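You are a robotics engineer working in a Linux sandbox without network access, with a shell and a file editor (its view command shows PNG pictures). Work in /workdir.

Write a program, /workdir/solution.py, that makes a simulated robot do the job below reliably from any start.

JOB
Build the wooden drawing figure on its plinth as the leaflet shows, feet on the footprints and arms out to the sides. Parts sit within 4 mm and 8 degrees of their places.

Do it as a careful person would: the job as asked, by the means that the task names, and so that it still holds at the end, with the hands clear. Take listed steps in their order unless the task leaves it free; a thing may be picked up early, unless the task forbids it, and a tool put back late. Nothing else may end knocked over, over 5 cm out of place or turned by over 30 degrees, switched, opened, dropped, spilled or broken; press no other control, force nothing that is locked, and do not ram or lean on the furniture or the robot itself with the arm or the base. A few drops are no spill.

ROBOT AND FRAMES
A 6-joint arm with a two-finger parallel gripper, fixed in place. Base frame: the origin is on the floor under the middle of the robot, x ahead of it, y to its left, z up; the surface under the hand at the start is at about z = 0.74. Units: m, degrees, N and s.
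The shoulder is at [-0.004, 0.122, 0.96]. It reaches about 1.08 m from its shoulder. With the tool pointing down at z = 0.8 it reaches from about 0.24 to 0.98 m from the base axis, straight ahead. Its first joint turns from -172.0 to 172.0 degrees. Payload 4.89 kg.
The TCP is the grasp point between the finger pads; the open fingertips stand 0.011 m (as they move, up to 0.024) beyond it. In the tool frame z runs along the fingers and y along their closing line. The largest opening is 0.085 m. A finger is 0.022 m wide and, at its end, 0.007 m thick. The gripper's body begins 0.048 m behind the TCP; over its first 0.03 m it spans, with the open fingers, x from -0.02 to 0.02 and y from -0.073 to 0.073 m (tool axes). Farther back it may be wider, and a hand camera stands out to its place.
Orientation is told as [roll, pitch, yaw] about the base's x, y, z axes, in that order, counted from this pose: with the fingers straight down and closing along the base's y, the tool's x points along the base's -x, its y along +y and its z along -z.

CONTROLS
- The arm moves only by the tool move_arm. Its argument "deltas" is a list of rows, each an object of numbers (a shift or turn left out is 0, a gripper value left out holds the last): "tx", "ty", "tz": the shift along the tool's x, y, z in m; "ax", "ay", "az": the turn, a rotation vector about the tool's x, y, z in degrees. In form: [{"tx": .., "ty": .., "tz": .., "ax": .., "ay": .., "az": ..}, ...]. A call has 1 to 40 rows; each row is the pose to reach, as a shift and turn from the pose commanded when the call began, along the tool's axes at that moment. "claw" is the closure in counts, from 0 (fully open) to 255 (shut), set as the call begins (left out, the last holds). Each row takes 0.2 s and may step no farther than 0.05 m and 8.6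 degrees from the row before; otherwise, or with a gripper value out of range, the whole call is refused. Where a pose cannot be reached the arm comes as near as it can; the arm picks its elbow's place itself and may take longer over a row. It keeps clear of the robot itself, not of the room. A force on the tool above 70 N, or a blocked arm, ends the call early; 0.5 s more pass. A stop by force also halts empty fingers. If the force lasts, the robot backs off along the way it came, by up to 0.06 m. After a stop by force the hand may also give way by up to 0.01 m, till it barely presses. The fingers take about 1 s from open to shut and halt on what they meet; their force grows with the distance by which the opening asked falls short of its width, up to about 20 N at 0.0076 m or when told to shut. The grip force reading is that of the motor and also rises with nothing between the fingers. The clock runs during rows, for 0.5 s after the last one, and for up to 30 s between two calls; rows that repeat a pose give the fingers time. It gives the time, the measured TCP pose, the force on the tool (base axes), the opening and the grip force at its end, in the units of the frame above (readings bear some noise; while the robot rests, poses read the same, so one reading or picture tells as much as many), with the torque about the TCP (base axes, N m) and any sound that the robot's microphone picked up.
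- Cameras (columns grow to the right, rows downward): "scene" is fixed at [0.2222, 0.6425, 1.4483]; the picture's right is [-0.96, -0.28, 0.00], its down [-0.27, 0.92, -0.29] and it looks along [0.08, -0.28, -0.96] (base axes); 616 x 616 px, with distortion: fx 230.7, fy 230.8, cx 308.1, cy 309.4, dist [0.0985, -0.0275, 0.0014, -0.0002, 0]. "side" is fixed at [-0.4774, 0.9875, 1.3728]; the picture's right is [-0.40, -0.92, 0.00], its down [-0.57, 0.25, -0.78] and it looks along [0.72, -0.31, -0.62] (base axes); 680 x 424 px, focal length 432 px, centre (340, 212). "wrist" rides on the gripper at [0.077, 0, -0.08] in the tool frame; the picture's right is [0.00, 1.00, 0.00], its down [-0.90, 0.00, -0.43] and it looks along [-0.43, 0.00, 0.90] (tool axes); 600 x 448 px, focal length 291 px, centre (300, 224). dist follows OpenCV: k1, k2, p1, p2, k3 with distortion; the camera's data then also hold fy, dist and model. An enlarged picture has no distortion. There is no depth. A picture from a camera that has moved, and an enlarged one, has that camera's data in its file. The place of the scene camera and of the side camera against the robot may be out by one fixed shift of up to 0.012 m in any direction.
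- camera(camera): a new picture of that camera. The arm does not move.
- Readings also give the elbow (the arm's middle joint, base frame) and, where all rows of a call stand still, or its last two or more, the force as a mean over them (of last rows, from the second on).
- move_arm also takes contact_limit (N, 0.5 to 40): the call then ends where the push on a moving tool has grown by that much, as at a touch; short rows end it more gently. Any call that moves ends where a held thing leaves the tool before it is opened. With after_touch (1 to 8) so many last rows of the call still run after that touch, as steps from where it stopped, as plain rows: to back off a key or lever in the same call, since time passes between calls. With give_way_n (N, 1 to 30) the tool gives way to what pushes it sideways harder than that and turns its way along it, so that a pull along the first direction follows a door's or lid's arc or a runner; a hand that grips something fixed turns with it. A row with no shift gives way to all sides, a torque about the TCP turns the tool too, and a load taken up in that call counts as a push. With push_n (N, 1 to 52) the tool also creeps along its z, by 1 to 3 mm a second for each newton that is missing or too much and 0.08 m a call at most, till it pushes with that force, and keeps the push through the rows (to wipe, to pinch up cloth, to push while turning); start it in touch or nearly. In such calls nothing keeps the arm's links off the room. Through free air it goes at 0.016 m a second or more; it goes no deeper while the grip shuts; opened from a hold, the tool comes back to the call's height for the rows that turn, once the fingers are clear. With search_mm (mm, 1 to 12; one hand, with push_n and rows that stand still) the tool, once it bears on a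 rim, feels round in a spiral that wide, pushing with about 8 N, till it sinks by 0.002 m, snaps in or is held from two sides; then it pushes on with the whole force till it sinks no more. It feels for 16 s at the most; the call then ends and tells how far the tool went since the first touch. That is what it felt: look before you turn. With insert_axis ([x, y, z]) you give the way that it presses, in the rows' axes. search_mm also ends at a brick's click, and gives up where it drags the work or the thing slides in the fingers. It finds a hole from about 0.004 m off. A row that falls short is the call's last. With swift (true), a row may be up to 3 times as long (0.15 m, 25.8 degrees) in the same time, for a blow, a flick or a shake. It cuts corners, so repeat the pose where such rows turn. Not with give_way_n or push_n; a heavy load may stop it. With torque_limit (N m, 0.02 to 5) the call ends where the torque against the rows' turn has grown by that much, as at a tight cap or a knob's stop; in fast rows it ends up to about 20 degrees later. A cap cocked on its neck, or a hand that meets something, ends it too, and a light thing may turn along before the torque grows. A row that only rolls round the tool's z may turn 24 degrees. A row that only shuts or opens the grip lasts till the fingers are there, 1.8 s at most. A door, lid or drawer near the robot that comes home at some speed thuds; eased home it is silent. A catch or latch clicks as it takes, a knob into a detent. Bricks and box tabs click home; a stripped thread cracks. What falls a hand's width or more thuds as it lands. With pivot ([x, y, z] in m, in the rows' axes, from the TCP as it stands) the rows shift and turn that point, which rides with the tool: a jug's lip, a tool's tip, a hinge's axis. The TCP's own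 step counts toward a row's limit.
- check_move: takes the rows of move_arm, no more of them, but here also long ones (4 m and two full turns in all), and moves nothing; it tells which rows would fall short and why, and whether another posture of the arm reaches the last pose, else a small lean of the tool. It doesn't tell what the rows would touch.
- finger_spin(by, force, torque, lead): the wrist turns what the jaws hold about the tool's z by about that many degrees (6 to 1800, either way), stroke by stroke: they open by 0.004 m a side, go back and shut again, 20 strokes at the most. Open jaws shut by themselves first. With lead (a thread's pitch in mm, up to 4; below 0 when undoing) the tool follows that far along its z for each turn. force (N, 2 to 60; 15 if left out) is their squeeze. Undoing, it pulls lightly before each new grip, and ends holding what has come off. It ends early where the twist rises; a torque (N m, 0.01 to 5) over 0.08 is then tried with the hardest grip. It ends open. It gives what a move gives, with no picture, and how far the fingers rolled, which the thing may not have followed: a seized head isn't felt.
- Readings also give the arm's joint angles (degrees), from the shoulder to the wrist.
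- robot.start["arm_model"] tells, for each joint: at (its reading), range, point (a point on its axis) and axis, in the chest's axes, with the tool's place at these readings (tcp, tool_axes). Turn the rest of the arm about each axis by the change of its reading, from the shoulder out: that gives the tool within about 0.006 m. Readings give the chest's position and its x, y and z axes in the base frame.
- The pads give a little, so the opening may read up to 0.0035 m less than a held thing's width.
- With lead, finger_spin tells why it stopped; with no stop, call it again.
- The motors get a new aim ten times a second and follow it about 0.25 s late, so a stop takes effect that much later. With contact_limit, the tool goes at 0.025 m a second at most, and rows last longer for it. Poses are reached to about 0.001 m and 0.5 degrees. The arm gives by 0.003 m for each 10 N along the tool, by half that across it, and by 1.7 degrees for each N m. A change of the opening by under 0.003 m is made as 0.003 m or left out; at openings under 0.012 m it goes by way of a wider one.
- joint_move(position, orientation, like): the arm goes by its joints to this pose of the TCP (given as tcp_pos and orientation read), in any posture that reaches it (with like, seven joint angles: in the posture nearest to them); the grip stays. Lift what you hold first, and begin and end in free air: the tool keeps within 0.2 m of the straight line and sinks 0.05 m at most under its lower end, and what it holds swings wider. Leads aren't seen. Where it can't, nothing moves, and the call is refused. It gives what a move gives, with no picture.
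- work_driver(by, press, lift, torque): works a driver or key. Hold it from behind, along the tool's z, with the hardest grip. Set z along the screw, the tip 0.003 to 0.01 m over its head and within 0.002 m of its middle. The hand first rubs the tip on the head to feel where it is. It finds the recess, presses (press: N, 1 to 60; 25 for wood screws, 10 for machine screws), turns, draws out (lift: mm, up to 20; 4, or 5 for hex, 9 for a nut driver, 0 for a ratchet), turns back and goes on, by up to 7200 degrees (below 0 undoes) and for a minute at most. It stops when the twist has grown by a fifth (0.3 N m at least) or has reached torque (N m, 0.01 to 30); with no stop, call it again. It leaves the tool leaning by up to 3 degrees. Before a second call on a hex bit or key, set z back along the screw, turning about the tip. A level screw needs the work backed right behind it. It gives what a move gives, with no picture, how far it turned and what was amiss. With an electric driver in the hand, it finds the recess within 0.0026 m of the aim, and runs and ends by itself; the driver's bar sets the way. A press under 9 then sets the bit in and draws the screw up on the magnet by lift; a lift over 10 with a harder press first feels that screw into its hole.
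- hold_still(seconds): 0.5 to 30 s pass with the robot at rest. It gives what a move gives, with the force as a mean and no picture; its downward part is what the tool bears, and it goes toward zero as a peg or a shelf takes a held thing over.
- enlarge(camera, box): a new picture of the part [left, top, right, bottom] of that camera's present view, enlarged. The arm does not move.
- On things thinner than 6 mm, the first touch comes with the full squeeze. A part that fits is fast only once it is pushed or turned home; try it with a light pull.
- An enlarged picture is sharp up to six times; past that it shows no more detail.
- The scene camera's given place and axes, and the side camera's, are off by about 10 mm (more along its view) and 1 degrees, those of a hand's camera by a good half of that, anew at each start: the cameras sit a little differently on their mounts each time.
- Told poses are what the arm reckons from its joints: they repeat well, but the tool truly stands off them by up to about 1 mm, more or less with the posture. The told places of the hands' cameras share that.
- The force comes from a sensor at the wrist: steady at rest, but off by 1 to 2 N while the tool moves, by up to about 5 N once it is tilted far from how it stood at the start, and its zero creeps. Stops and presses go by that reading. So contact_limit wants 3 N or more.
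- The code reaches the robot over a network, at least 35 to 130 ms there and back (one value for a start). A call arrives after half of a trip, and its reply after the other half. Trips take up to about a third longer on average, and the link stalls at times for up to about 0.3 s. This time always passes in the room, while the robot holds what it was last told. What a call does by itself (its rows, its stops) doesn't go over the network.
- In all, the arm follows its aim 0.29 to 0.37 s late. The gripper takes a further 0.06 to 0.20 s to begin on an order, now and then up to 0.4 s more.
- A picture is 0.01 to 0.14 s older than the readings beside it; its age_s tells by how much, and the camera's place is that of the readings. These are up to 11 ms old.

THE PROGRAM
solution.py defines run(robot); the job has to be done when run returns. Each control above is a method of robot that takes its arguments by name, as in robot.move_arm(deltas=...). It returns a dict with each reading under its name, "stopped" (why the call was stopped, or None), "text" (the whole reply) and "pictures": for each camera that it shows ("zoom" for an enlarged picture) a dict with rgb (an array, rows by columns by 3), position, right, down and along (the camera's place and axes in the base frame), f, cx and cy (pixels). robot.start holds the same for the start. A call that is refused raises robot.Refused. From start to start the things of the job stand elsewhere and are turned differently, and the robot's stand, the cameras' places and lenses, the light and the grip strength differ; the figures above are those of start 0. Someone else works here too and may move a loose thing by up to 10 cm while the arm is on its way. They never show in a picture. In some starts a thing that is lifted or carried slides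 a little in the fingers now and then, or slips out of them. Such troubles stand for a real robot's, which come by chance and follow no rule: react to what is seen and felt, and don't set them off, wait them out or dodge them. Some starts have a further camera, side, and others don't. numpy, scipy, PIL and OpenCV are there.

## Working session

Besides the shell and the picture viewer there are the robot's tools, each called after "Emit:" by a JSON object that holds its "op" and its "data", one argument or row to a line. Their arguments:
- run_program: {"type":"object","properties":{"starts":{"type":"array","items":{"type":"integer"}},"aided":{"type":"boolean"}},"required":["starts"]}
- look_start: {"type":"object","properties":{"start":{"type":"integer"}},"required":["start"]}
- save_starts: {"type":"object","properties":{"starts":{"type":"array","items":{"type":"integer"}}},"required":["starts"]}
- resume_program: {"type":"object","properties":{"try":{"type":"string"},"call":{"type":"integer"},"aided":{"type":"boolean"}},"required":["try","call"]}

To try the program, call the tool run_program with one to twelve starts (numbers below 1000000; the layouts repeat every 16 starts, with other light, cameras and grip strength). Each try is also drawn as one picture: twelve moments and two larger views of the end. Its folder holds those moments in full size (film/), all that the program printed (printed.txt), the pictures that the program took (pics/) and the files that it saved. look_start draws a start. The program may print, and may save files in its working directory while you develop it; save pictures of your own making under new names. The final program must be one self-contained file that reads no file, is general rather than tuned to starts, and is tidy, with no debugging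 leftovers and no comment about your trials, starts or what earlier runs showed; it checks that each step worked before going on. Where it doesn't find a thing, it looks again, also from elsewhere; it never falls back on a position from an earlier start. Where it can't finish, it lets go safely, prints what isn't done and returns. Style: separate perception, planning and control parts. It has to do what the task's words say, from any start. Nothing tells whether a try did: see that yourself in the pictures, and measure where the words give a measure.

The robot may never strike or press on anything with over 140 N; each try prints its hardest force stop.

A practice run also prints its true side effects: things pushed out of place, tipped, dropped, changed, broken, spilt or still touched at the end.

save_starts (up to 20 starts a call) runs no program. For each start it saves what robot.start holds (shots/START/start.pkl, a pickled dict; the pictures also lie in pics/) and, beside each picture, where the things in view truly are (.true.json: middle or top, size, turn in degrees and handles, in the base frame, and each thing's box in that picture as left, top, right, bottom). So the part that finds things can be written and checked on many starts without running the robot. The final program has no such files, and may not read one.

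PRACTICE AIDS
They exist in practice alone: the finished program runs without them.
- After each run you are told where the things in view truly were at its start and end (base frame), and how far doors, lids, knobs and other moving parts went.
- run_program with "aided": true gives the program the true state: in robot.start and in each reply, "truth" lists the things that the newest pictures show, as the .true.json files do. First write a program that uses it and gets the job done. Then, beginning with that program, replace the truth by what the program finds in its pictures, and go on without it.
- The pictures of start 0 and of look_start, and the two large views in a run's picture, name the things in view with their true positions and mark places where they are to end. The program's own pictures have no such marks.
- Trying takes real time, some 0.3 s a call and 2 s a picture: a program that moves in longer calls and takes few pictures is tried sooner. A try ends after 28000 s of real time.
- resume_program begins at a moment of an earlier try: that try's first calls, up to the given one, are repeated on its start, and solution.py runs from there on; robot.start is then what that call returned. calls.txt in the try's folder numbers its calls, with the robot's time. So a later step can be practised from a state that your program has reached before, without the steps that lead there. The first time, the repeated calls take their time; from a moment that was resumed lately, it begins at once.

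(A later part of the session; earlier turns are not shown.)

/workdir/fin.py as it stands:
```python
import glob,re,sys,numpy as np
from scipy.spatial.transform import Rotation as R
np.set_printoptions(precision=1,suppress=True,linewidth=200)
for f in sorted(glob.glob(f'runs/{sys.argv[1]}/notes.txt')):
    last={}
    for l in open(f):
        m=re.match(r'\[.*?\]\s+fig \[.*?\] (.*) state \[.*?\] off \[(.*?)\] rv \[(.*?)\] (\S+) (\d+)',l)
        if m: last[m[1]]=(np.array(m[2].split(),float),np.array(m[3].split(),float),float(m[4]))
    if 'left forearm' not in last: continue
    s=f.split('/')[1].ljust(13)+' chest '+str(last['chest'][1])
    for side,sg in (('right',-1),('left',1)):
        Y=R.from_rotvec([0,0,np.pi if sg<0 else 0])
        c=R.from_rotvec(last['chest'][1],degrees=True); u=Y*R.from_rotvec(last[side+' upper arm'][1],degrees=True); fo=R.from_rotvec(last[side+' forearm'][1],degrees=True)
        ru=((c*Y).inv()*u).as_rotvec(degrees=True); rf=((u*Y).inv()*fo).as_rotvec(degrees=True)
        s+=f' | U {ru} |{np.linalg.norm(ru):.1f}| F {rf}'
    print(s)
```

Emit:
{"op": "run_program", "data": {
  "starts": [180,181,183,202,204]
}}

```text
start 180: the program ran to its end; ended at 1259 s after 643 calls; force stops 0; side effects: none; picture: runs/044_start180/film.png
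truly, at the start (base frame, m): wooden foot middle [0.14, 0.651, 0.757], turned 31.0 degrees; wooden foot middle [0.088, 0.613, 0.757], turned 173.0 degrees; wooden shin middle [0.219, 0.468, 0.775], turned -97.0 degrees; wooden shin middle [0.507, 0.37, 0.775], turned 55.0 degrees; wooden thigh middle [0.171, 0.54, 0.779], turned 177.0 degrees; wooden thigh middle [0.57, 0.411, 0.779], turned 115.0 degrees; wooden pelvis middle [-0.006, 0.727, 0.767], turned -125.0 degrees; wooden chest middle [0.156, 0.832, 0.779], turned -115.0 degrees; wooden head middle [0.422, 0.351, 0.76], turned -99.0 degrees; wooden upper arm middle [0.292, 0.798, 0.753], turned 12.0 degrees; wooden upper arm middle [0.333, 0.452, 0.753], turned -133.0 degrees; wooden forearm middle [0.452, 0.492, 0.787], turned -41.0 degrees; wooden forearm middle [0.531, 0.503, 0.787], turned -41.0 degrees; figure plinth middle [0.272, 0.64, 0.755], turned -45.0 degrees
truly, at the end (base frame, m): wooden foot middle [0.281, 0.628, 0.777], turned -45.0 degrees; wooden foot middle [0.26, 0.649, 0.777], turned -45.0 degrees; wooden shin middle [0.267, 0.656, 0.818], turned 113.0 degrees; wooden shin middle [0.289, 0.635, 0.818], turned 26.0 degrees; wooden thigh middle [0.289, 0.635, 0.882], turned 118.0 degrees; wooden thigh middle [0.267, 0.656, 0.882], turned -179.0 degrees; wooden pelvis middle [0.278, 0.646, 0.938], turned 135.0 degrees; wooden chest middle [0.279, 0.646, 0.993], turned 134.0 degrees; wooden head middle [0.278, 0.646, 1.042], turned 56.0 degrees; wooden upper arm middle [0.322, 0.602, 1.002], turned -44.0 degrees; wooden upper arm middle [0.235, 0.689, 1.002], turned 135.0 degrees; wooden forearm middle [0.344, 0.581, 1.036], turned -45.0 degrees; wooden forearm middle [0.213, 0.711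, 1.036], turned -46.0 degrees; figure plinth middle [0.272, 0.64, 0.755], turned -45.0 degrees
558s Trouble: the head slipped out of the fingers.
804s The left upper arm has slid in the fingers.
850s Trouble: the upper arm slipped out of the fingers.
973s Trouble: the upper arm is not where it was.
1259s The figure is built.

start 181: the program ran to its end; ended at 1524 s after 788 calls; force stops 0; side effects: none; picture: runs/044_start181/film.png
truly, at the start (base frame, m): wooden foot middle [0.328, 0.806, 0.757], turned 57.0 degrees; wooden foot middle [0.195, 0.568, 0.757], turned 75.0 degrees; wooden shin middle [0.462, 0.74, 0.775], turned 66.0 degrees; wooden shin middle [0.607, 0.556, 0.775], turned -137.0 degrees; wooden thigh middle [0.307, 0.522, 0.779], turned 118.0 degrees; wooden thigh middle [0.491, 0.414, 0.779], turned -73.0 degrees; wooden pelvis middle [0.395, 0.755, 0.767], turned -149.0 degrees; wooden chest middle [0.193, 0.931, 0.779], turned -5.0 degrees; wooden head middle [0.113, 0.839, 0.76], turned 20.0 degrees; wooden upper arm middle [0.088, 0.662, 0.753], turned -168.0 degrees; wooden upper arm middle [0.324, 0.423, 0.753], turned -140.0 degrees; wooden forearm middle [0.451, 0.551, 0.787], turned -42.0 degrees; wooden forearm middle [0.531, 0.56, 0.787], turned -42.0 degrees; peg board middle [0.452, 0.591, 0.751], turned -42.0 degrees
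truly, at the end (base frame, m): wooden foot middle [0.281, 0.698, 0.777], turned -45.0 degrees; wooden foot middle [0.26, 0.72, 0.777], turned -45.0 degrees; wooden shin middle [0.267, 0.727, 0.818], turned -142.0 degrees; wooden shin middle [0.288, 0.706, 0.818], turned 27.0 degrees; wooden thigh middle [0.288, 0.705, 0.882], turned -137.0 degrees; wooden thigh middle [0.267, 0.727, 0.882], turned -88.0 degrees; wooden pelvis middle [0.278, 0.717, 0.938], turned 134.0 degrees; wooden chest middle [0.278, 0.716, 0.993], turned -45.0 degrees; wooden head middle [0.278, 0.716, 1.042], turned 95.0 degrees; wooden upper arm middle [0.234, 0.759, 1.002], turned 138.0 degrees; wooden upper arm middle [0.321, 0.672, 1.002], turned -46.0 degrees; wooden forearm middle [0.342, 0.65, 1.036], turned 135.0 degrees; wooden forearm middle [0.212, 0.78, 1.036], turned 135.0 degrees
228s The left foot has slid in the fingers.
309s Trouble: the shin slipped out of the fingers.
408s Trouble: the shin slipped out of the fingers.
557s Trouble: the shin slipped out of the fingers.
940s Trouble: the pelvis slipped out of the fingers.
1259s Trouble: the upper arm slipped out of the fingers.
1524s The figure is built.

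start 183: the program ran to its end; ended at 948 s after 513 calls; force stops 0; side effects: none; picture: runs/044_start183/film.png
truly, at the start (base frame, m): wooden foot middle [0.097, 0.591, 0.757], turned 54.0 degrees; wooden foot middle [-0.002, 0.761, 0.757], turned -1.0 degrees; wooden shin middle [0.137, 0.791, 0.775], turned 89.0 degrees; wooden shin middle [0.259, 0.536, 0.787], turned 68.0 degrees; wooden thigh middle [0.514, 0.459, 0.779], turned 133.0 degrees; wooden thigh middle [0.441, 0.575, 0.779], turned 135.0 degrees; wooden pelvis middle [0.247, 0.758, 0.767], turned -46.0 degrees; wooden chest middle [-0.017, 0.594, 0.779], turned -38.0 degrees; wooden head middle [0.198, 0.815, 0.76], turned -26.0 degrees; wooden upper arm middle [0.329, 0.678, 0.753], turned -6.0 degrees; wooden upper arm middle [0.424, 0.316, 0.753], turned 51.0 degrees; wooden forearm middle [0.345, 0.46, 0.787], turned -36.0 degrees; wooden forearm middle [0.423, 0.477, 0.787], turned -36.0 degrees; peg board middle [0.342, 0.5, 0.751], turned -36.0 degrees; figure plinth middle [0.201, 0.64, 0.755], turned -45.0 degrees
truly, at the end (base frame, m): wooden foot middle [0.211, 0.628, 0.777], turned -45.0 degrees; wooden foot middle [0.189, 0.649, 0.777], turned -45.0 degrees; wooden shin middle [0.196, 0.656, 0.818], turned 0.0 degrees; wooden shin middle [0.218, 0.635, 0.818], turned -124.0 degrees; wooden thigh middle [0.196, 0.656, 0.882], turned 73.0 degrees; wooden thigh middle [0.218, 0.635, 0.882], turned -165.0 degrees; wooden pelvis middle [0.207, 0.645, 0.938], turned 137.0 degrees; wooden chest middle [0.207, 0.645, 0.993], turned 135.0 degrees; wooden head middle [0.207, 0.645, 1.042], turned -118.0 degrees; wooden upper arm middle [0.251, 0.601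, 1.002], turned -45.0 degrees; wooden upper arm middle [0.164, 0.689, 1.002], turned 133.0 degrees; wooden forearm middle [0.272, 0.58, 1.036], turned 134.0 degrees; wooden forearm middle [0.143, 0.711, 1.036], turned -45.0 degrees; peg board middle [0.342, 0.5, 0.751], turned -36.0 degrees; figure plinth middle [0.201, 0.64, 0.755], turned -45.0 degrees
166s Trouble: the foot is not where it was.
541s Trouble: the chest slipped out of the fingers.
948s The figure is built.

start 202: the program ran to its end; ended at 791 s after 429 calls; force stops 0; side effects: none; picture: runs/044_start202/film.png
truly, at the start (base frame, m): wooden foot middle [0.28, 0.806, 0.757], turned -57.0 degrees; wooden foot middle [0.014, 0.888, 0.757], turned 4.0 degrees; wooden shin middle [0.424, 0.64, 0.775], turned -95.0 degrees; wooden shin middle [0.356, 0.472, 0.775], turned 21.0 degrees; wooden thigh middle [0.084, 0.809, 0.779], turned 137.0 degrees; wooden thigh middle [0.424, 0.455, 0.779], turned 40.0 degrees; wooden pelvis middle [0.14, 0.972, 0.767], turned 88.0 degrees; wooden chest middle [0.215, 0.875, 0.779], turned 58.0 degrees; wooden head middle [0.357, 0.723, 0.76], turned -56.0 degrees; wooden upper arm middle [0.131, 0.553, 0.753], turned -145.0 degrees; wooden upper arm middle [0.1, 0.476, 0.753], turned -39.0 degrees; wooden forearm middle [0.356, 0.55, 0.787], turned -45.0 degrees; wooden forearm middle [0.435, 0.555, 0.787], turned -45.0 degrees
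truly, at the end (base frame, m): wooden foot middle [0.189, 0.719, 0.777], turned -45.0 degrees; wooden foot middle [0.21, 0.698, 0.777], turned -45.0 degrees; wooden shin middle [0.196, 0.726, 0.818], turned 26.0 degrees; wooden shin middle [0.217, 0.705, 0.818], turned -144.0 degrees; wooden thigh middle [0.217, 0.705, 0.882], turned 47.0 degrees; wooden thigh middle [0.196, 0.726, 0.882], turned -154.0 degrees; wooden pelvis middle [0.207, 0.716, 0.938], turned 135.0 degrees; wooden chest middle [0.207, 0.716, 0.993], turned -45.0 degrees; wooden head middle [0.207, 0.716, 1.042], turned 34.0 degrees; wooden upper arm middle [0.251, 0.672, 1.002], turned -46.0 degrees; wooden upper arm middle [0.163, 0.759, 1.002], turned 137.0 degrees; wooden forearm middle [0.142, 0.78, 1.036], turned -45.0 degrees; wooden forearm middle [0.271, 0.651, 1.036], turned -46.0 degrees
791s The figure is built.

start 204: the program ran to its end; ended at 714 s after 406 calls; force stops 0; side effects: none; picture: runs/044_start204/film.png
truly, at the start (base frame, m): wooden foot middle [0.31, 0.936, 0.757], turned 74.0 degrees; wooden foot middle [0.235, 0.971, 0.757], turned 81.0 degrees; wooden shin middle [0.221, 0.679, 0.775], turned 99.0 degrees; wooden shin middle [0.306, 0.75, 0.787], turned 177.0 degrees; wooden thigh middle [0.442, 0.81, 0.779], turned 16.0 degrees; wooden thigh middle [0.526, 0.623, 0.779], turned 137.0 degrees; wooden pelvis middle [-0.002, 0.8, 0.767], turned 64.0 degrees; wooden chest middle [0.021, 0.983, 0.779], turned 112.0 degrees; wooden head middle [0.083, 0.767, 0.76], turned 130.0 degrees; wooden upper arm middle [0.087, 0.848, 0.753], turned 112.0 degrees; wooden upper arm middle [0.298, 0.554, 0.753], turned 35.0 degrees; wooden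 forearm middle [0.388, 0.644, 0.787], turned -38.0 degrees; wooden forearm middle [0.467, 0.658, 0.787], turned -38.0 degrees; peg board middle [0.386, 0.683, 0.751], turned -38.0 degrees
truly, at the end (base frame, m): wooden foot middle [0.225, 0.826, 0.777], turned -45.0 degrees; wooden foot middle [0.246, 0.804, 0.777], turned -46.0 degrees; wooden shin middle [0.253, 0.811, 0.818], turned 176.0 degrees; wooden shin middle [0.232, 0.832, 0.818], turned 148.0 degrees; wooden thigh middle [0.253, 0.811, 0.882], turned 1.0 degrees; wooden thigh middle [0.232, 0.833, 0.882], turned 78.0 degrees; wooden pelvis middle [0.243, 0.822, 0.938], turned 135.0 degrees; wooden chest middle [0.243, 0.822, 0.993], turned 135.0 degrees; wooden head middle [0.244, 0.822, 1.042], turned -170.0 degrees; wooden upper arm middle [0.2, 0.866, 1.002], turned 135.0 degrees; wooden upper arm middle [0.287, 0.779, 1.002], turned -46.0 degrees; wooden forearm middle [0.308, 0.757, 1.036], turned -45.0 degrees; wooden forearm middle [0.178, 0.887, 1.036], turned -45.0 degrees
714s The figure is built.
```

```bash
cd /workdir; cp -r src old/v32; python3 fin.py '04[34]*'
```

```text
043_start177  chest [ 0.2 -0.1 -0.3] | U [-0.3  6.   1.2] |6.2| F [-0.4 -0.4 -3. ] | U [-0.4  6.6  2.1] |6.9| F [ 0.6 -0.2  0.7]
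043_start178  chest [-0.1  0.2  1.9] | U [-2.6  6.5 -3.5] |7.9| F [-1.5 -0.3 -3.7] | U [-0.5  6.4 -0.2] |6.4| F [ 1.1 -0.2  4.3]
043_start179  chest [-0.  -0.  -0.2] | U [-0.5  6.2 -2. ] |6.6| F [-0.1 -0.1  0. ] | U [1.8 7.  1.4] |7.4| F [-0.8 -0.2  1.6]
043_start190  chest [ 0.1 -0.  -0.3] | U [-0.   6.2 -0.8] |6.2| F [ 0.1 -0.2 -2.9] | U [-0.3  6.   1. ] |6.1| F [ 0.4  0.4 -0.6]
043_start198  chest [ 0.1 -0.2 -0.9] | U [-1.3  5.9 -1.5] |6.2| F [-0.9 -0.4 -1.3] | U [-0.3  6.6  1. ] |6.7| F [ 0.7 -0.1  3.9]
044_start180  chest [ 0.1 -0.1 -0.9] | U [-0.4  5.8  1.1] |6.0| F [-0.6 -0.7 -3.5] | U [-0.4  6.4  2.3] |6.8| F [0.6 0.1 0.4]
044_start181  chest [-0.   0.  -0.6] | U [-2.   6.1  2.7] |7.0| F [-2.  -0.5 -5.4] | U [0.7 5.9 0.6] |6.0| F [-0.4  0.5  1. ]
044_start183  chest [ 0.2 -0.2 -0.6] | U [-2.3  6.4 -2.1] |7.1| F [-1.6  0.1 -1.9] | U [-0.7  6.3  1.2] |6.5| F [1.  0.2 2.6]
044_start202  chest [ 0.1  0.1 -0. ] | U [0.2 6.  1.8] |6.3| F [ 0.2 -0.4 -4.9] | U [ 0.9  6.2 -0.1] |6.2| F [-0.5  0.   3.9]
044_start204  chest [ 0.  -0.3 -0.3] | U [-0.6  6.4 -0.1] |6.4| F [-0.6  0.2 -2.2] | U [-0.6  7.1  0.6] |7.2| F [ 0.9 -0.3  4.6]
```

Emit:
{"op": "run_program", "data": {
  "starts": [184,185,187,189,191]
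}}

```text
start 184: the program ran to its end; ended at 997 s after 509 calls; force stops 0; side effects: none; picture: runs/045_start184/film.png
truly, at the start (base frame, m): wooden foot middle [0.613, 0.681, 0.757], turned 5.0 degrees; wooden foot middle [0.788, 0.486, 0.757], turned 164.0 degrees; wooden shin middle [0.748, 0.344, 0.775], turned -89.0 degrees; wooden shin middle [0.478, 0.49, 0.775], turned -129.0 degrees; wooden thigh middle [0.77, 0.248, 0.779], turned -141.0 degrees; wooden thigh middle [0.652, 0.083, 0.779], turned 38.0 degrees; wooden pelvis middle [0.536, 0.351, 0.767], turned 63.0 degrees; wooden chest middle [0.398, 0.623, 0.779], turned -166.0 degrees; wooden head middle [0.679, 0.255, 0.772], turned 130.0 degrees; wooden upper arm middle [0.464, 0.423, 0.753], turned 15.0 degrees; wooden upper arm middle [0.591, 0.606, 0.753], turned 41.0 degrees; wooden forearm middle [0.635, 0.199, 0.787], turned -92.0 degrees; wooden forearm middle [0.693, 0.143, 0.787], turned -92.0 degrees
truly, at the end (base frame, m): wooden foot middle [0.643, 0.475, 0.777], turned -91.0 degrees; wooden foot middle [0.642, 0.445, 0.777], turned -89.0 degrees; wooden shin middle [0.653, 0.475, 0.818], turned 15.0 degrees; wooden shin middle [0.653, 0.445, 0.818], turned -10.0 degrees; wooden thigh middle [0.653, 0.445, 0.882], turned 54.0 degrees; wooden thigh middle [0.653, 0.475, 0.882], turned 98.0 degrees; wooden pelvis middle [0.653, 0.46, 0.938], turned -91.0 degrees; wooden chest middle [0.653, 0.46, 0.993], turned 90.0 degrees; wooden head middle [0.653, 0.46, 1.042], turned -138.0 degrees; wooden upper arm middle [0.654, 0.522, 1.002], turned 88.0 degrees; wooden upper arm middle [0.653, 0.399, 1.002], turned -90.0 degrees; wooden forearm middle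 [0.655, 0.552, 1.036], turned 90.0 degrees; wooden forearm middle [0.653, 0.368, 1.036], turned -91.0 degrees
388s Trouble: the thigh slipped out of the fingers.
738s The right upper arm has slid in the fingers.
997s The figure is built.

start 185: the program ran to its end; ended at 762 s after 412 calls; force stops 0; side effects: none; picture: runs/045_start185/film.png
truly, at the start (base frame, m): wooden foot middle [0.134, 0.927, 0.757], turned -108.0 degrees; wooden foot middle [0.07, 0.813, 0.757], turned 119.0 degrees; wooden shin middle [0.188, 0.624, 0.775], turned 57.0 degrees; wooden shin middle [0.237, 0.842, 0.775], turned -76.0 degrees; wooden thigh middle [0.344, 0.48, 0.779], turned 169.0 degrees; wooden thigh middle [0.172, 0.542, 0.779], turned 1.0 degrees; wooden pelvis middle [0.044, 0.674, 0.767], turned -108.0 degrees; wooden chest middle [-0.031, 0.875, 0.779], turned 15.0 degrees; wooden head middle [0.104, 0.641, 0.76], turned -12.0 degrees; wooden upper arm middle [0.423, 0.675, 0.753], turned -80.0 degrees; wooden upper arm middle [0.129, 0.481, 0.753], turned -134.0 degrees; wooden forearm middle [0.329, 0.582, 0.787], turned -45.0 degrees; wooden forearm middle [0.409, 0.587, 0.787], turned -45.0 degrees
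truly, at the end (base frame, m): wooden foot middle [0.175, 0.734, 0.777], turned -44.0 degrees; wooden foot middle [0.154, 0.755, 0.777], turned -45.0 degrees; wooden shin middle [0.162, 0.762, 0.818], turned 88.0 degrees; wooden shin middle [0.182, 0.741, 0.818], turned 119.0 degrees; wooden thigh middle [0.162, 0.762, 0.882], turned -41.0 degrees; wooden thigh middle [0.182, 0.741, 0.882], turned -74.0 degrees; wooden pelvis middle [0.172, 0.751, 0.938], turned -45.0 degrees; wooden chest middle [0.172, 0.751, 0.993], turned 134.0 degrees; wooden head middle [0.172, 0.751, 1.042], turned -132.0 degrees; wooden upper arm middle [0.215, 0.708, 1.002], turned -44.0 degrees; wooden upper arm middle [0.129, 0.795, 1.002], turned 134.0 degrees; wooden forearm middle [0.237, 0.687, 1.036], turned 135.0 degrees; wooden forearm middle [0.107, 0.817, 1.036], turned -43.0 degrees
762s The figure is built.

start 187: the program ran to its end; ended at 806 s after 420 calls; force stops 0; side effects: none; picture: runs/045_start187/film.png
truly, at the start (base frame, m): wooden foot middle [0.111, 0.561, 0.757], turned -144.0 degrees; wooden foot middle [-0.088, 0.901, 0.757], turned 135.0 degrees; wooden shin middle [0.263, 0.409, 0.775], turned 1.0 degrees; wooden shin middle [0.292, 0.752, 0.775], turned 7.0 degrees; wooden thigh middle [0.312, 0.439, 0.779], turned -117.0 degrees; wooden thigh middle [0.244, 0.459, 0.779], turned -174.0 degrees; wooden pelvis middle [0.088, 0.852, 0.767], turned 106.0 degrees; wooden chest middle [-0.058, 0.708, 0.779], turned 84.0 degrees; wooden head middle [0.456, 0.572, 0.76], turned 125.0 degrees; wooden upper arm middle [0.006, 0.664, 0.753], turned 33.0 degrees; wooden upper arm middle [0.187, 0.55, 0.753], turned -145.0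 degrees; wooden forearm middle [0.309, 0.542, 0.787], turned -47.0 degrees; wooden forearm middle [0.389, 0.545, 0.787], turned -47.0 degrees; figure plinth middle [0.131, 0.71, 0.755], turned -45.0 degrees
truly, at the end (base frame, m): wooden foot middle [0.118, 0.72, 0.777], turned -46.0 degrees; wooden foot middle [0.14, 0.699, 0.777], turned -46.0 degrees; wooden shin middle [0.147, 0.706, 0.818], turned 60.0 degrees; wooden shin middle [0.125, 0.727, 0.818], turned -84.0 degrees; wooden thigh middle [0.147, 0.706, 0.882], turned -161.0 degrees; wooden thigh middle [0.125, 0.727, 0.882], turned 36.0 degrees; wooden pelvis middle [0.136, 0.716, 0.938], turned -43.0 degrees; wooden chest middle [0.137, 0.716, 0.993], turned 134.0 degrees; wooden head middle [0.137, 0.716, 1.042], turned 4.0 degrees; wooden upper arm middle [0.18, 0.672, 1.002], turned -45.0 degrees; wooden upper arm middle [0.094, 0.761, 1.002], turned 133.0 degrees; wooden forearm middle [0.073, 0.783, 1.036], turned 135.0 degrees; wooden forearm middle [0.201, 0.651, 1.036], turned 134.0 degrees
806s The figure is built.

start 189: the program ran to its end; ended at 926 s after 476 calls; force stops 0; side effects: none; picture: runs/045_start189/film.png
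truly, at the start (base frame, m): wooden foot middle [0.049, 0.926, 0.757], turned 109.0 degrees; wooden foot middle [0.054, 0.802, 0.757], turned -94.0 degrees; wooden shin middle [0.417, 0.53, 0.775], turned -51.0 degrees; wooden shin middle [0.214, 0.589, 0.775], turned -155.0 degrees; wooden thigh middle [0.136, 0.891, 0.779], turned -137.0 degrees; wooden thigh middle [0.459, 0.569, 0.779], turned 110.0 degrees; wooden pelvis middle [0.29, 0.885, 0.767], turned -152.0 degrees; wooden chest middle [0.095, 0.697, 0.779], turned -33.0 degrees; wooden head middle [0.016, 0.745, 0.76], turned 36.0 degrees; wooden upper arm middle [0.213, 0.942, 0.753], turned 122.0 degrees; wooden upper arm middle [0.292, 0.523, 0.753], turned -35.0 degrees; wooden forearm middle [0.382, 0.65, 0.787], turned -37.0 degrees; wooden forearm middle [0.46, 0.667, 0.787], turned -37.0 degrees; peg board middle [0.379, 0.69, 0.751], turned -37.0 degrees; figure plinth middle [0.201, 0.781, 0.755], turned -45.0 degrees
truly, at the end (base frame, m): wooden foot middle [0.21, 0.769, 0.777], turned -44.0 degrees; wooden foot middle [0.19, 0.79, 0.777], turned -44.0 degrees; wooden shin middle [0.197, 0.797, 0.818], turned -94.0 degrees; wooden shin middle [0.217, 0.776, 0.818], turned 147.0 degrees; wooden thigh middle [0.218, 0.775, 0.882], turned 28.0 degrees; wooden thigh middle [0.197, 0.798, 0.882], turned -70.0 degrees; wooden pelvis middle [0.207, 0.787, 0.938], turned 133.0 degrees; wooden chest middle [0.208, 0.787, 0.993], turned 135.0 degrees; wooden head middle [0.208, 0.787, 1.042], turned -38.0 degrees; wooden upper arm middle [0.164, 0.83, 1.002], turned 135.0 degrees; wooden upper arm middle [0.251, 0.743, 1.002], turned -45.0 degrees; wooden forearm middle [0.273, 0.722, 1.036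], turned -45.0 degrees; wooden forearm middle [0.143, 0.852, 1.036], turned -42.0 degrees
775s Trouble: the right forearm may not sit on its peg.
926s The figure is built.

start 191: the program ran to its end; ended at 845 s after 456 calls; force stops 0; side effects: none; picture: runs/045_start191/film.png
truly, at the start (base frame, m): wooden foot middle [0.442, 0.569, 0.757], turned -58.0 degrees; wooden foot middle [0.421, 0.354, 0.757], turned 148.0 degrees; wooden shin middle [0.694, 0.11, 0.775], turned -178.0 degrees; wooden shin middle [0.537, 0.005, 0.775], turned 83.0 degrees; wooden thigh middle [0.716, 0.29, 0.779], turned 68.0 degrees; wooden thigh middle [0.703, 0.159, 0.779], turned -9.0 degrees; wooden pelvis middle [0.711, 0.41, 0.767], turned 19.0 degrees; wooden chest middle [0.573, 0.492, 0.779], turned -142.0 degrees; wooden head middle [0.614, 0.073, 0.772], turned -78.0 degrees; wooden upper arm middle [0.411, 0.121, 0.753], turned 124.0 degrees; wooden upper arm middle [0.506, 0.153, 0.753], turned -148.0 degrees; wooden forearm middle [0.594, 0.118, 0.787], turned -90.0 degrees; wooden forearm middle [0.654, 0.065, 0.787], turned -90.0 degrees
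truly, at the end (base frame, m): wooden foot middle [0.593, 0.375, 0.777], turned -91.0 degrees; wooden foot middle [0.592, 0.345, 0.777], turned -90.0 degrees; wooden shin middle [0.603, 0.375, 0.818], turned 17.0 degrees; wooden shin middle [0.602, 0.345, 0.818], turned -19.0 degrees; wooden thigh middle [0.603, 0.375, 0.882], turned -37.0 degrees; wooden thigh middle [0.602, 0.344, 0.882], turned 96.0 degrees; wooden pelvis middle [0.603, 0.36, 0.938], turned -92.0 degrees; wooden chest middle [0.603, 0.359, 0.993], turned 90.0 degrees; wooden head middle [0.603, 0.359, 1.042], turned 42.0 degrees; wooden upper arm middle [0.603, 0.421, 1.002], turned 90.0 degrees; wooden upper arm middle [0.603, 0.298, 1.002], turned -90.0 degrees; wooden forearm middle [0.603, 0.268, 1.037], turned 90.0 degrees; wooden forearm middle [0.603, 0.451, 1.036], turned 92.0 degrees; figure plinth middle [0.595, 0.36, 0.755], turned -90.0 degrees; peg board middle [0.624, 0.144, 0.751], turned -90.0 degrees
586s Trouble: the right upper arm may not sit on its peg.
674s Trouble: the left upper arm may not sit on its peg.
845s The figure is built.
```

```bash
cd /workdir && cat build.sh && ./build.sh && grep -c "development hooks" solution.py; wc -l solution.py; diff -r src old/v32 && echo same; free -m
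```

```text
#!/bin/bash
cd /workdir; cat src/*.py "$@" > solution.py; python3 -c "import solution"
0
2369 solution.py
same
               total        used        free      shared  buff/cache   available
Mem:            3984         452        3258          13         555        3532
Swap:              0           0           0
```

```bash
cd /workdir && grep -n -E "open\(|pickle|imwrite|truth|np\.load|np\.save|import " solution.py; grep -n -i -E "start [0-9]|trial|earlier run|debug|TODO|XXX" solution.py; grep -n "print(" solution.py
```

```text
2:import copy
3:import functools
4:import itertools
5:from collections import Counter
6:from dataclasses import dataclass, field, replace
8:import cv2
9:import numpy as np
10:from scipy import ndimage
11:from scipy.optimize import linear_sum_assignment
12:from scipy.spatial import ConvexHull, cKDTree
13:from scipy.spatial.transform import Rotation
2158:                print(f"Trouble: {trouble}.")
2278:                print(f"The {step.name} has slid in the fingers.")
2361:                print(f"Trouble: {trouble}.")
2369:    print("Not done: " + ", ".join(faults) if faults else "The figure is built.")
```

Emit:
{"op": "run_program", "data": {
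  "starts": [208,209,210,214,218],
  "aided": false
}}

```text
start 208: the program ran to its end; ended at 778 s after 414 calls; force stops 0; side effects: none; picture: runs/046_start208/film.png
truly, at the start (base frame, m): wooden foot middle [0.062, 0.823, 0.757], turned 27.0 degrees; wooden foot middle [0.129, 0.91, 0.757], turned -178.0 degrees; wooden shin middle [0.083, 0.873, 0.775], turned -123.0 degrees; wooden shin middle [0.199, 0.608, 0.787], turned -76.0 degrees; wooden thigh middle [0.4, 0.642, 0.779], turned -162.0 degrees; wooden thigh middle [0.24, 0.49, 0.779], turned 38.0 degrees; wooden pelvis middle [0.248, 0.759, 0.767], turned 171.0 degrees; wooden chest middle [-0.161, 0.838, 0.779], turned -64.0 degrees; wooden head middle [0.264, 0.635, 0.772], turned -129.0 degrees; wooden upper arm middle [0.497, 0.592, 0.753], turned -64.0 degrees; wooden upper arm middle [0.148, 0.547, 0.753], turned 3.0 degrees; wooden forearm middle [0.295, 0.531, 0.787], turned -40.0 degrees; wooden forearm middle [0.374, 0.542, 0.787], turned -40.0 degrees; peg board middle [0.294, 0.57, 0.751], turned -40.0 degrees; figure plinth middle [0.13, 0.71, 0.755], turned -45.0 degrees
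truly, at the end (base frame, m): wooden foot middle [0.119, 0.72, 0.777], turned -45.0 degrees; wooden foot middle [0.14, 0.699, 0.777], turned -44.0 degrees; wooden shin middle [0.126, 0.727, 0.818], turned -32.0 degrees; wooden shin middle [0.147, 0.705, 0.818], turned -30.0 degrees; wooden thigh middle [0.147, 0.706, 0.882], turned 2.0 degrees; wooden thigh middle [0.126, 0.727, 0.882], turned -22.0 degrees; wooden pelvis middle [0.136, 0.717, 0.938], turned -47.0 degrees; wooden chest middle [0.136, 0.716, 0.993], turned 134.0 degrees; wooden head middle [0.136, 0.717, 1.042], turned -175.0 degrees; wooden upper arm middle [0.093, 0.761, 1.002], turned 134.0 degrees; wooden upper arm middle [0.18, 0.672, 1.002], turned -45.0 degrees; wooden forearm middle [0.072, 0.782, 1.036], turned -45.0 degrees; wooden forearm middle [0.201, 0.651, 1.036], turned -45.0 degrees; peg board middle [0.294, 0.57, 0.751], turned -40.0 degrees
The figure is built.

start 209: the program ran to its end; ended at 793 s after 423 calls; force stops 0; side effects: none; picture: runs/046_start209/film.png
truly, at the start (base frame, m): wooden foot middle [0.713, 0.417, 0.757], turned 109.0 degrees; wooden foot middle [0.737, 0.546, 0.757], turned 167.0 degrees; wooden shin middle [0.432, 0.407, 0.775], turned -39.0 degrees; wooden shin middle [0.475, 0.149, 0.775], turned -59.0 degrees; wooden thigh middle [0.713, 0.325, 0.779], turned -107.0 degrees; wooden thigh middle [0.489, 0.423, 0.779], turned 122.0 degrees; wooden pelvis middle [0.569, 0.583, 0.767], turned -26.0 degrees; wooden chest middle [0.379, 0.486, 0.779], turned 125.0 degrees; wooden head middle [0.731, 0.263, 0.76], turned -99.0 degrees; wooden upper arm middle [0.409, 0.66, 0.753], turned -171.0 degrees; wooden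 upper arm middle [0.498, 0.211, 0.753], turned -38.0 degrees; wooden forearm middle [0.588, 0.249, 0.787], turned -90.0 degrees; wooden forearm middle [0.647, 0.195, 0.787], turned -90.0 degrees; peg board middle [0.618, 0.275, 0.751], turned -90.0 degrees
truly, at the end (base frame, m): wooden foot middle [0.593, 0.475, 0.777], turned -91.0 degrees; wooden foot middle [0.593, 0.445, 0.777], turned -89.0 degrees; wooden shin middle [0.603, 0.475, 0.818], turned 66.0 degrees; wooden shin middle [0.603, 0.445, 0.818], turned -59.0 degrees; wooden thigh middle [0.602, 0.475, 0.882], turned 13.0 degrees; wooden thigh middle [0.603, 0.445, 0.882], turned 62.0 degrees; wooden pelvis middle [0.602, 0.46, 0.938], turned 92.0 degrees; wooden chest middle [0.602, 0.46, 0.993], turned 89.0 degrees; wooden head middle [0.603, 0.46, 1.042], turned 157.0 degrees; wooden upper arm middle [0.602, 0.398, 1.002], turned -90.0 degrees; wooden upper arm middle [0.604, 0.521, 1.002], turned 88.0 degrees; wooden forearm middle [0.602, 0.368, 1.036], turned -91.0 degrees; wooden forearm middle [0.605, 0.552, 1.036], turned -89.0 degrees; peg board middle [0.618, 0.275, 0.751], turned -90.0 degrees
The figure is built.

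start 210: the program ran to its end; ended at 818 s after 414 calls; force stops 0; side effects: none; picture: runs/046_start210/film.png
truly, at the start (base frame, m): wooden foot middle [0.04, 0.722, 0.757], turned 25.0 degrees; wooden foot middle [0.096, 0.747, 0.757], turned 64.0 degrees; wooden shin middle [0.372, 0.806, 0.775], turned 144.0 degrees; wooden shin middle [0.447, 0.433, 0.775], turned -38.0 degrees; wooden thigh middle [0.53, 0.609, 0.779], turned -170.0 degrees; wooden thigh middle [0.395, 0.732, 0.779], turned 119.0 degrees; wooden pelvis middle [0.094, 0.647, 0.767], turned -162.0 degrees; wooden chest middle [0.252, 0.865, 0.779], turned 96.0 degrees; wooden head middle [0.387, 0.503, 0.76], turned 23.0 degrees; wooden upper arm middle [0.472, 0.704, 0.753], turned 29.0 degrees; wooden upper arm middle [0.233, 0.54, 0.753], turned 172.0 degrees; wooden forearm middle [0.435, 0.547, 0.787], turned -45.0 degrees; wooden forearm middle [0.515, 0.552, 0.787], turned -45.0 degrees
truly, at the end (base frame, m): wooden foot middle [0.281, 0.698, 0.777], turned -45.0 degrees; wooden foot middle [0.26, 0.719, 0.777], turned -46.0 degrees; wooden shin middle [0.267, 0.726, 0.818], turned -172.0 degrees; wooden shin middle [0.288, 0.706, 0.818], turned -85.0 degrees; wooden thigh middle [0.267, 0.726, 0.882], turned -140.0 degrees; wooden thigh middle [0.288, 0.706, 0.882], turned -31.0 degrees; wooden pelvis middle [0.278, 0.716, 0.938], turned -45.0 degrees; wooden chest middle [0.278, 0.716, 0.993], turned 134.0 degrees; wooden head middle [0.278, 0.716, 1.042], turned 96.0 degrees; wooden upper arm middle [0.322, 0.672, 1.002], turned -44.0 degrees; wooden upper arm middle [0.235, 0.759, 1.002], turned 136.0 degrees; wooden forearm middle [0.344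, 0.651, 1.036], turned 133.0 degrees; wooden forearm middle [0.213, 0.781, 1.036], turned 134.0 degrees
The figure is built.

start 214: the program ran to its end; ended at 1019 s after 503 calls; force stops 0; side effects: none; picture: runs/046_start214/film.png
truly, at the start (base frame, m): wooden foot middle [0.175, 0.869, 0.757], turned 42.0 degrees; wooden foot middle [0.092, 0.672, 0.757], turned 81.0 degrees; wooden shin middle [0.259, 0.63, 0.749], turned 103.0 degrees; wooden shin middle [0.547, 0.561, 0.775], turned 149.0 degrees; wooden thigh middle [0.113, 0.753, 0.779], turned -121.0 degrees; wooden thigh middle [0.43, 0.742, 0.751], turned -47.0 degrees; wooden pelvis middle [0.216, 0.552, 0.767], turned -47.0 degrees; wooden chest middle [0.112, 0.961, 0.779], turned -66.0 degrees; wooden head middle [0.294, 0.502, 0.76], turned 140.0 degrees; wooden upper arm middle [0.221, 0.912, 0.753], turned 160.0 degrees; wooden upper arm middle [0.366, 0.438, 0.753], turned -165.0 degrees; wooden forearm middle [0.411, 0.603, 0.787], turned -35.0 degrees; wooden forearm middle [0.489, 0.622, 0.787], turned -35.0 degrees
truly, at the end (base frame, m): wooden foot middle [0.246, 0.733, 0.777], turned -45.0 degrees; wooden foot middle [0.225, 0.755, 0.777], turned -46.0 degrees; wooden shin middle [0.253, 0.741, 0.818], turned -36.0 degrees; wooden shin middle [0.232, 0.762, 0.818], turned -151.0 degrees; wooden thigh middle [0.233, 0.762, 0.882], turned -167.0 degrees; wooden thigh middle [0.253, 0.74, 0.882], turned -46.0 degrees; wooden pelvis middle [0.244, 0.751, 0.938], turned 134.0 degrees; wooden chest middle [0.244, 0.751, 0.993], turned -45.0 degrees; wooden head middle [0.244, 0.751, 1.042], turned 141.0 degrees; wooden upper arm middle [0.201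, 0.795, 1.002], turned 132.0 degrees; wooden upper arm middle [0.287, 0.707, 1.002], turned -45.0 degrees; wooden forearm middle [0.308, 0.686, 1.036], turned -45.0 degrees; wooden forearm middle [0.18, 0.817, 1.036], turned 134.0 degrees
The figure is built.

start 218: the program ran to its end; ended at 825 s after 432 calls; force stops 0; side effects: none; picture: runs/046_start218/film.png
truly, at the start (base frame, m): wooden foot middle [0.28, 0.806, 0.757], turned -57.0 degrees; wooden foot middle [0.014, 0.888, 0.757], turned 4.0 degrees; wooden shin middle [0.424, 0.64, 0.775], turned -95.0 degrees; wooden shin middle [0.356, 0.472, 0.775], turned 21.0 degrees; wooden thigh middle [0.084, 0.809, 0.779], turned 137.0 degrees; wooden thigh middle [0.424, 0.455, 0.779], turned 40.0 degrees; wooden pelvis middle [0.14, 0.972, 0.767], turned 88.0 degrees; wooden chest middle [0.215, 0.875, 0.779], turned 58.0 degrees; wooden head middle [0.357, 0.723, 0.76], turned -56.0 degrees; wooden upper arm middle [0.131, 0.553, 0.753], turned -145.0 degrees; wooden upper arm middle [0.1, 0.476, 0.753], turned -39.0 degrees; wooden forearm middle [0.356, 0.55, 0.787], turned -45.0 degrees; wooden forearm middle [0.435, 0.555, 0.787], turned -45.0 degrees; peg board middle [0.358, 0.589, 0.751], turned -45.0 degrees; figure plinth middle [0.201, 0.71, 0.755], turned -45.0 degrees
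truly, at the end (base frame, m): wooden foot middle [0.189, 0.719, 0.777], turned -46.0 degrees; wooden foot middle [0.21, 0.698, 0.777], turned -45.0 degrees; wooden shin middle [0.218, 0.705, 0.818], turned 129.0 degrees; wooden shin middle [0.196, 0.726, 0.818], turned 23.0 degrees; wooden thigh middle [0.217, 0.706, 0.882], turned 92.0 degrees; wooden thigh middle [0.196, 0.726, 0.882], turned 40.0 degrees; wooden pelvis middle [0.207, 0.716, 0.938], turned 137.0 degrees; wooden chest middle [0.207, 0.715, 0.993], turned -45.0 degrees; wooden head middle [0.207, 0.716, 1.042], turned 34.0 degrees; wooden upper arm middle [0.251, 0.672, 1.002], turned -46.0 degrees; wooden upper arm middle [0.164, 0.759, 1.002], turned 135.0 degrees; wooden forearm middle [0.142, 0.781, 1.036], turned 135.0 degrees; wooden forearm middle [0.272, 0.65, 1.036], turned -46.0 degrees
The figure is built.
```

View /workdir/runs/046_start214/film.png

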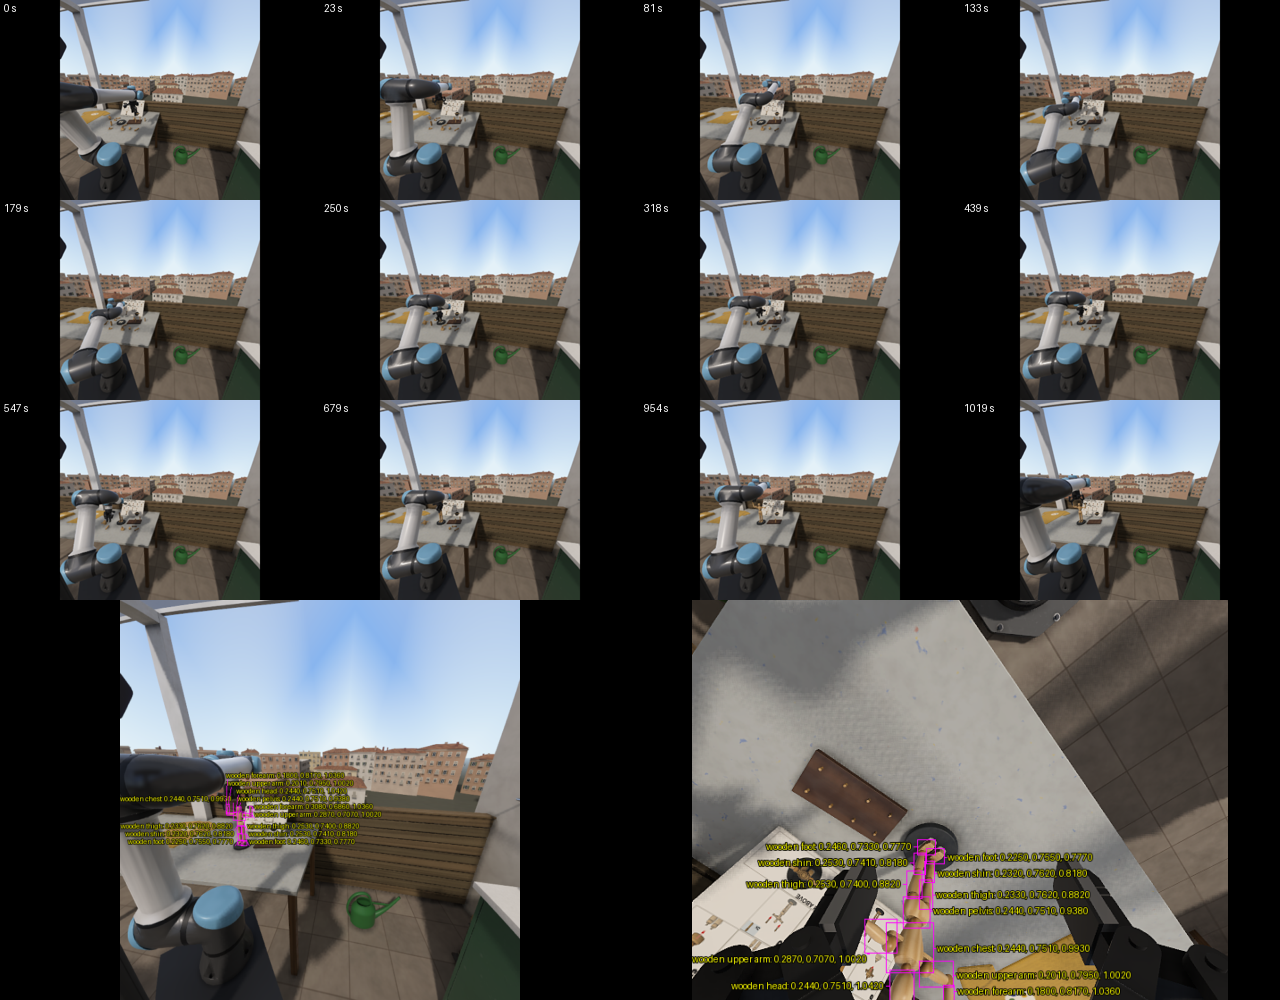

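```bash
cd /workdir; for d in runs/046_*; do echo $d; cat $d/printed.txt; done
```

```text
runs/046_start208
The figure is built.
runs/046_start209
The figure is built.
runs/046_start210
The figure is built.
runs/046_start214
The figure is built.
runs/046_start218
The figure is built.
```

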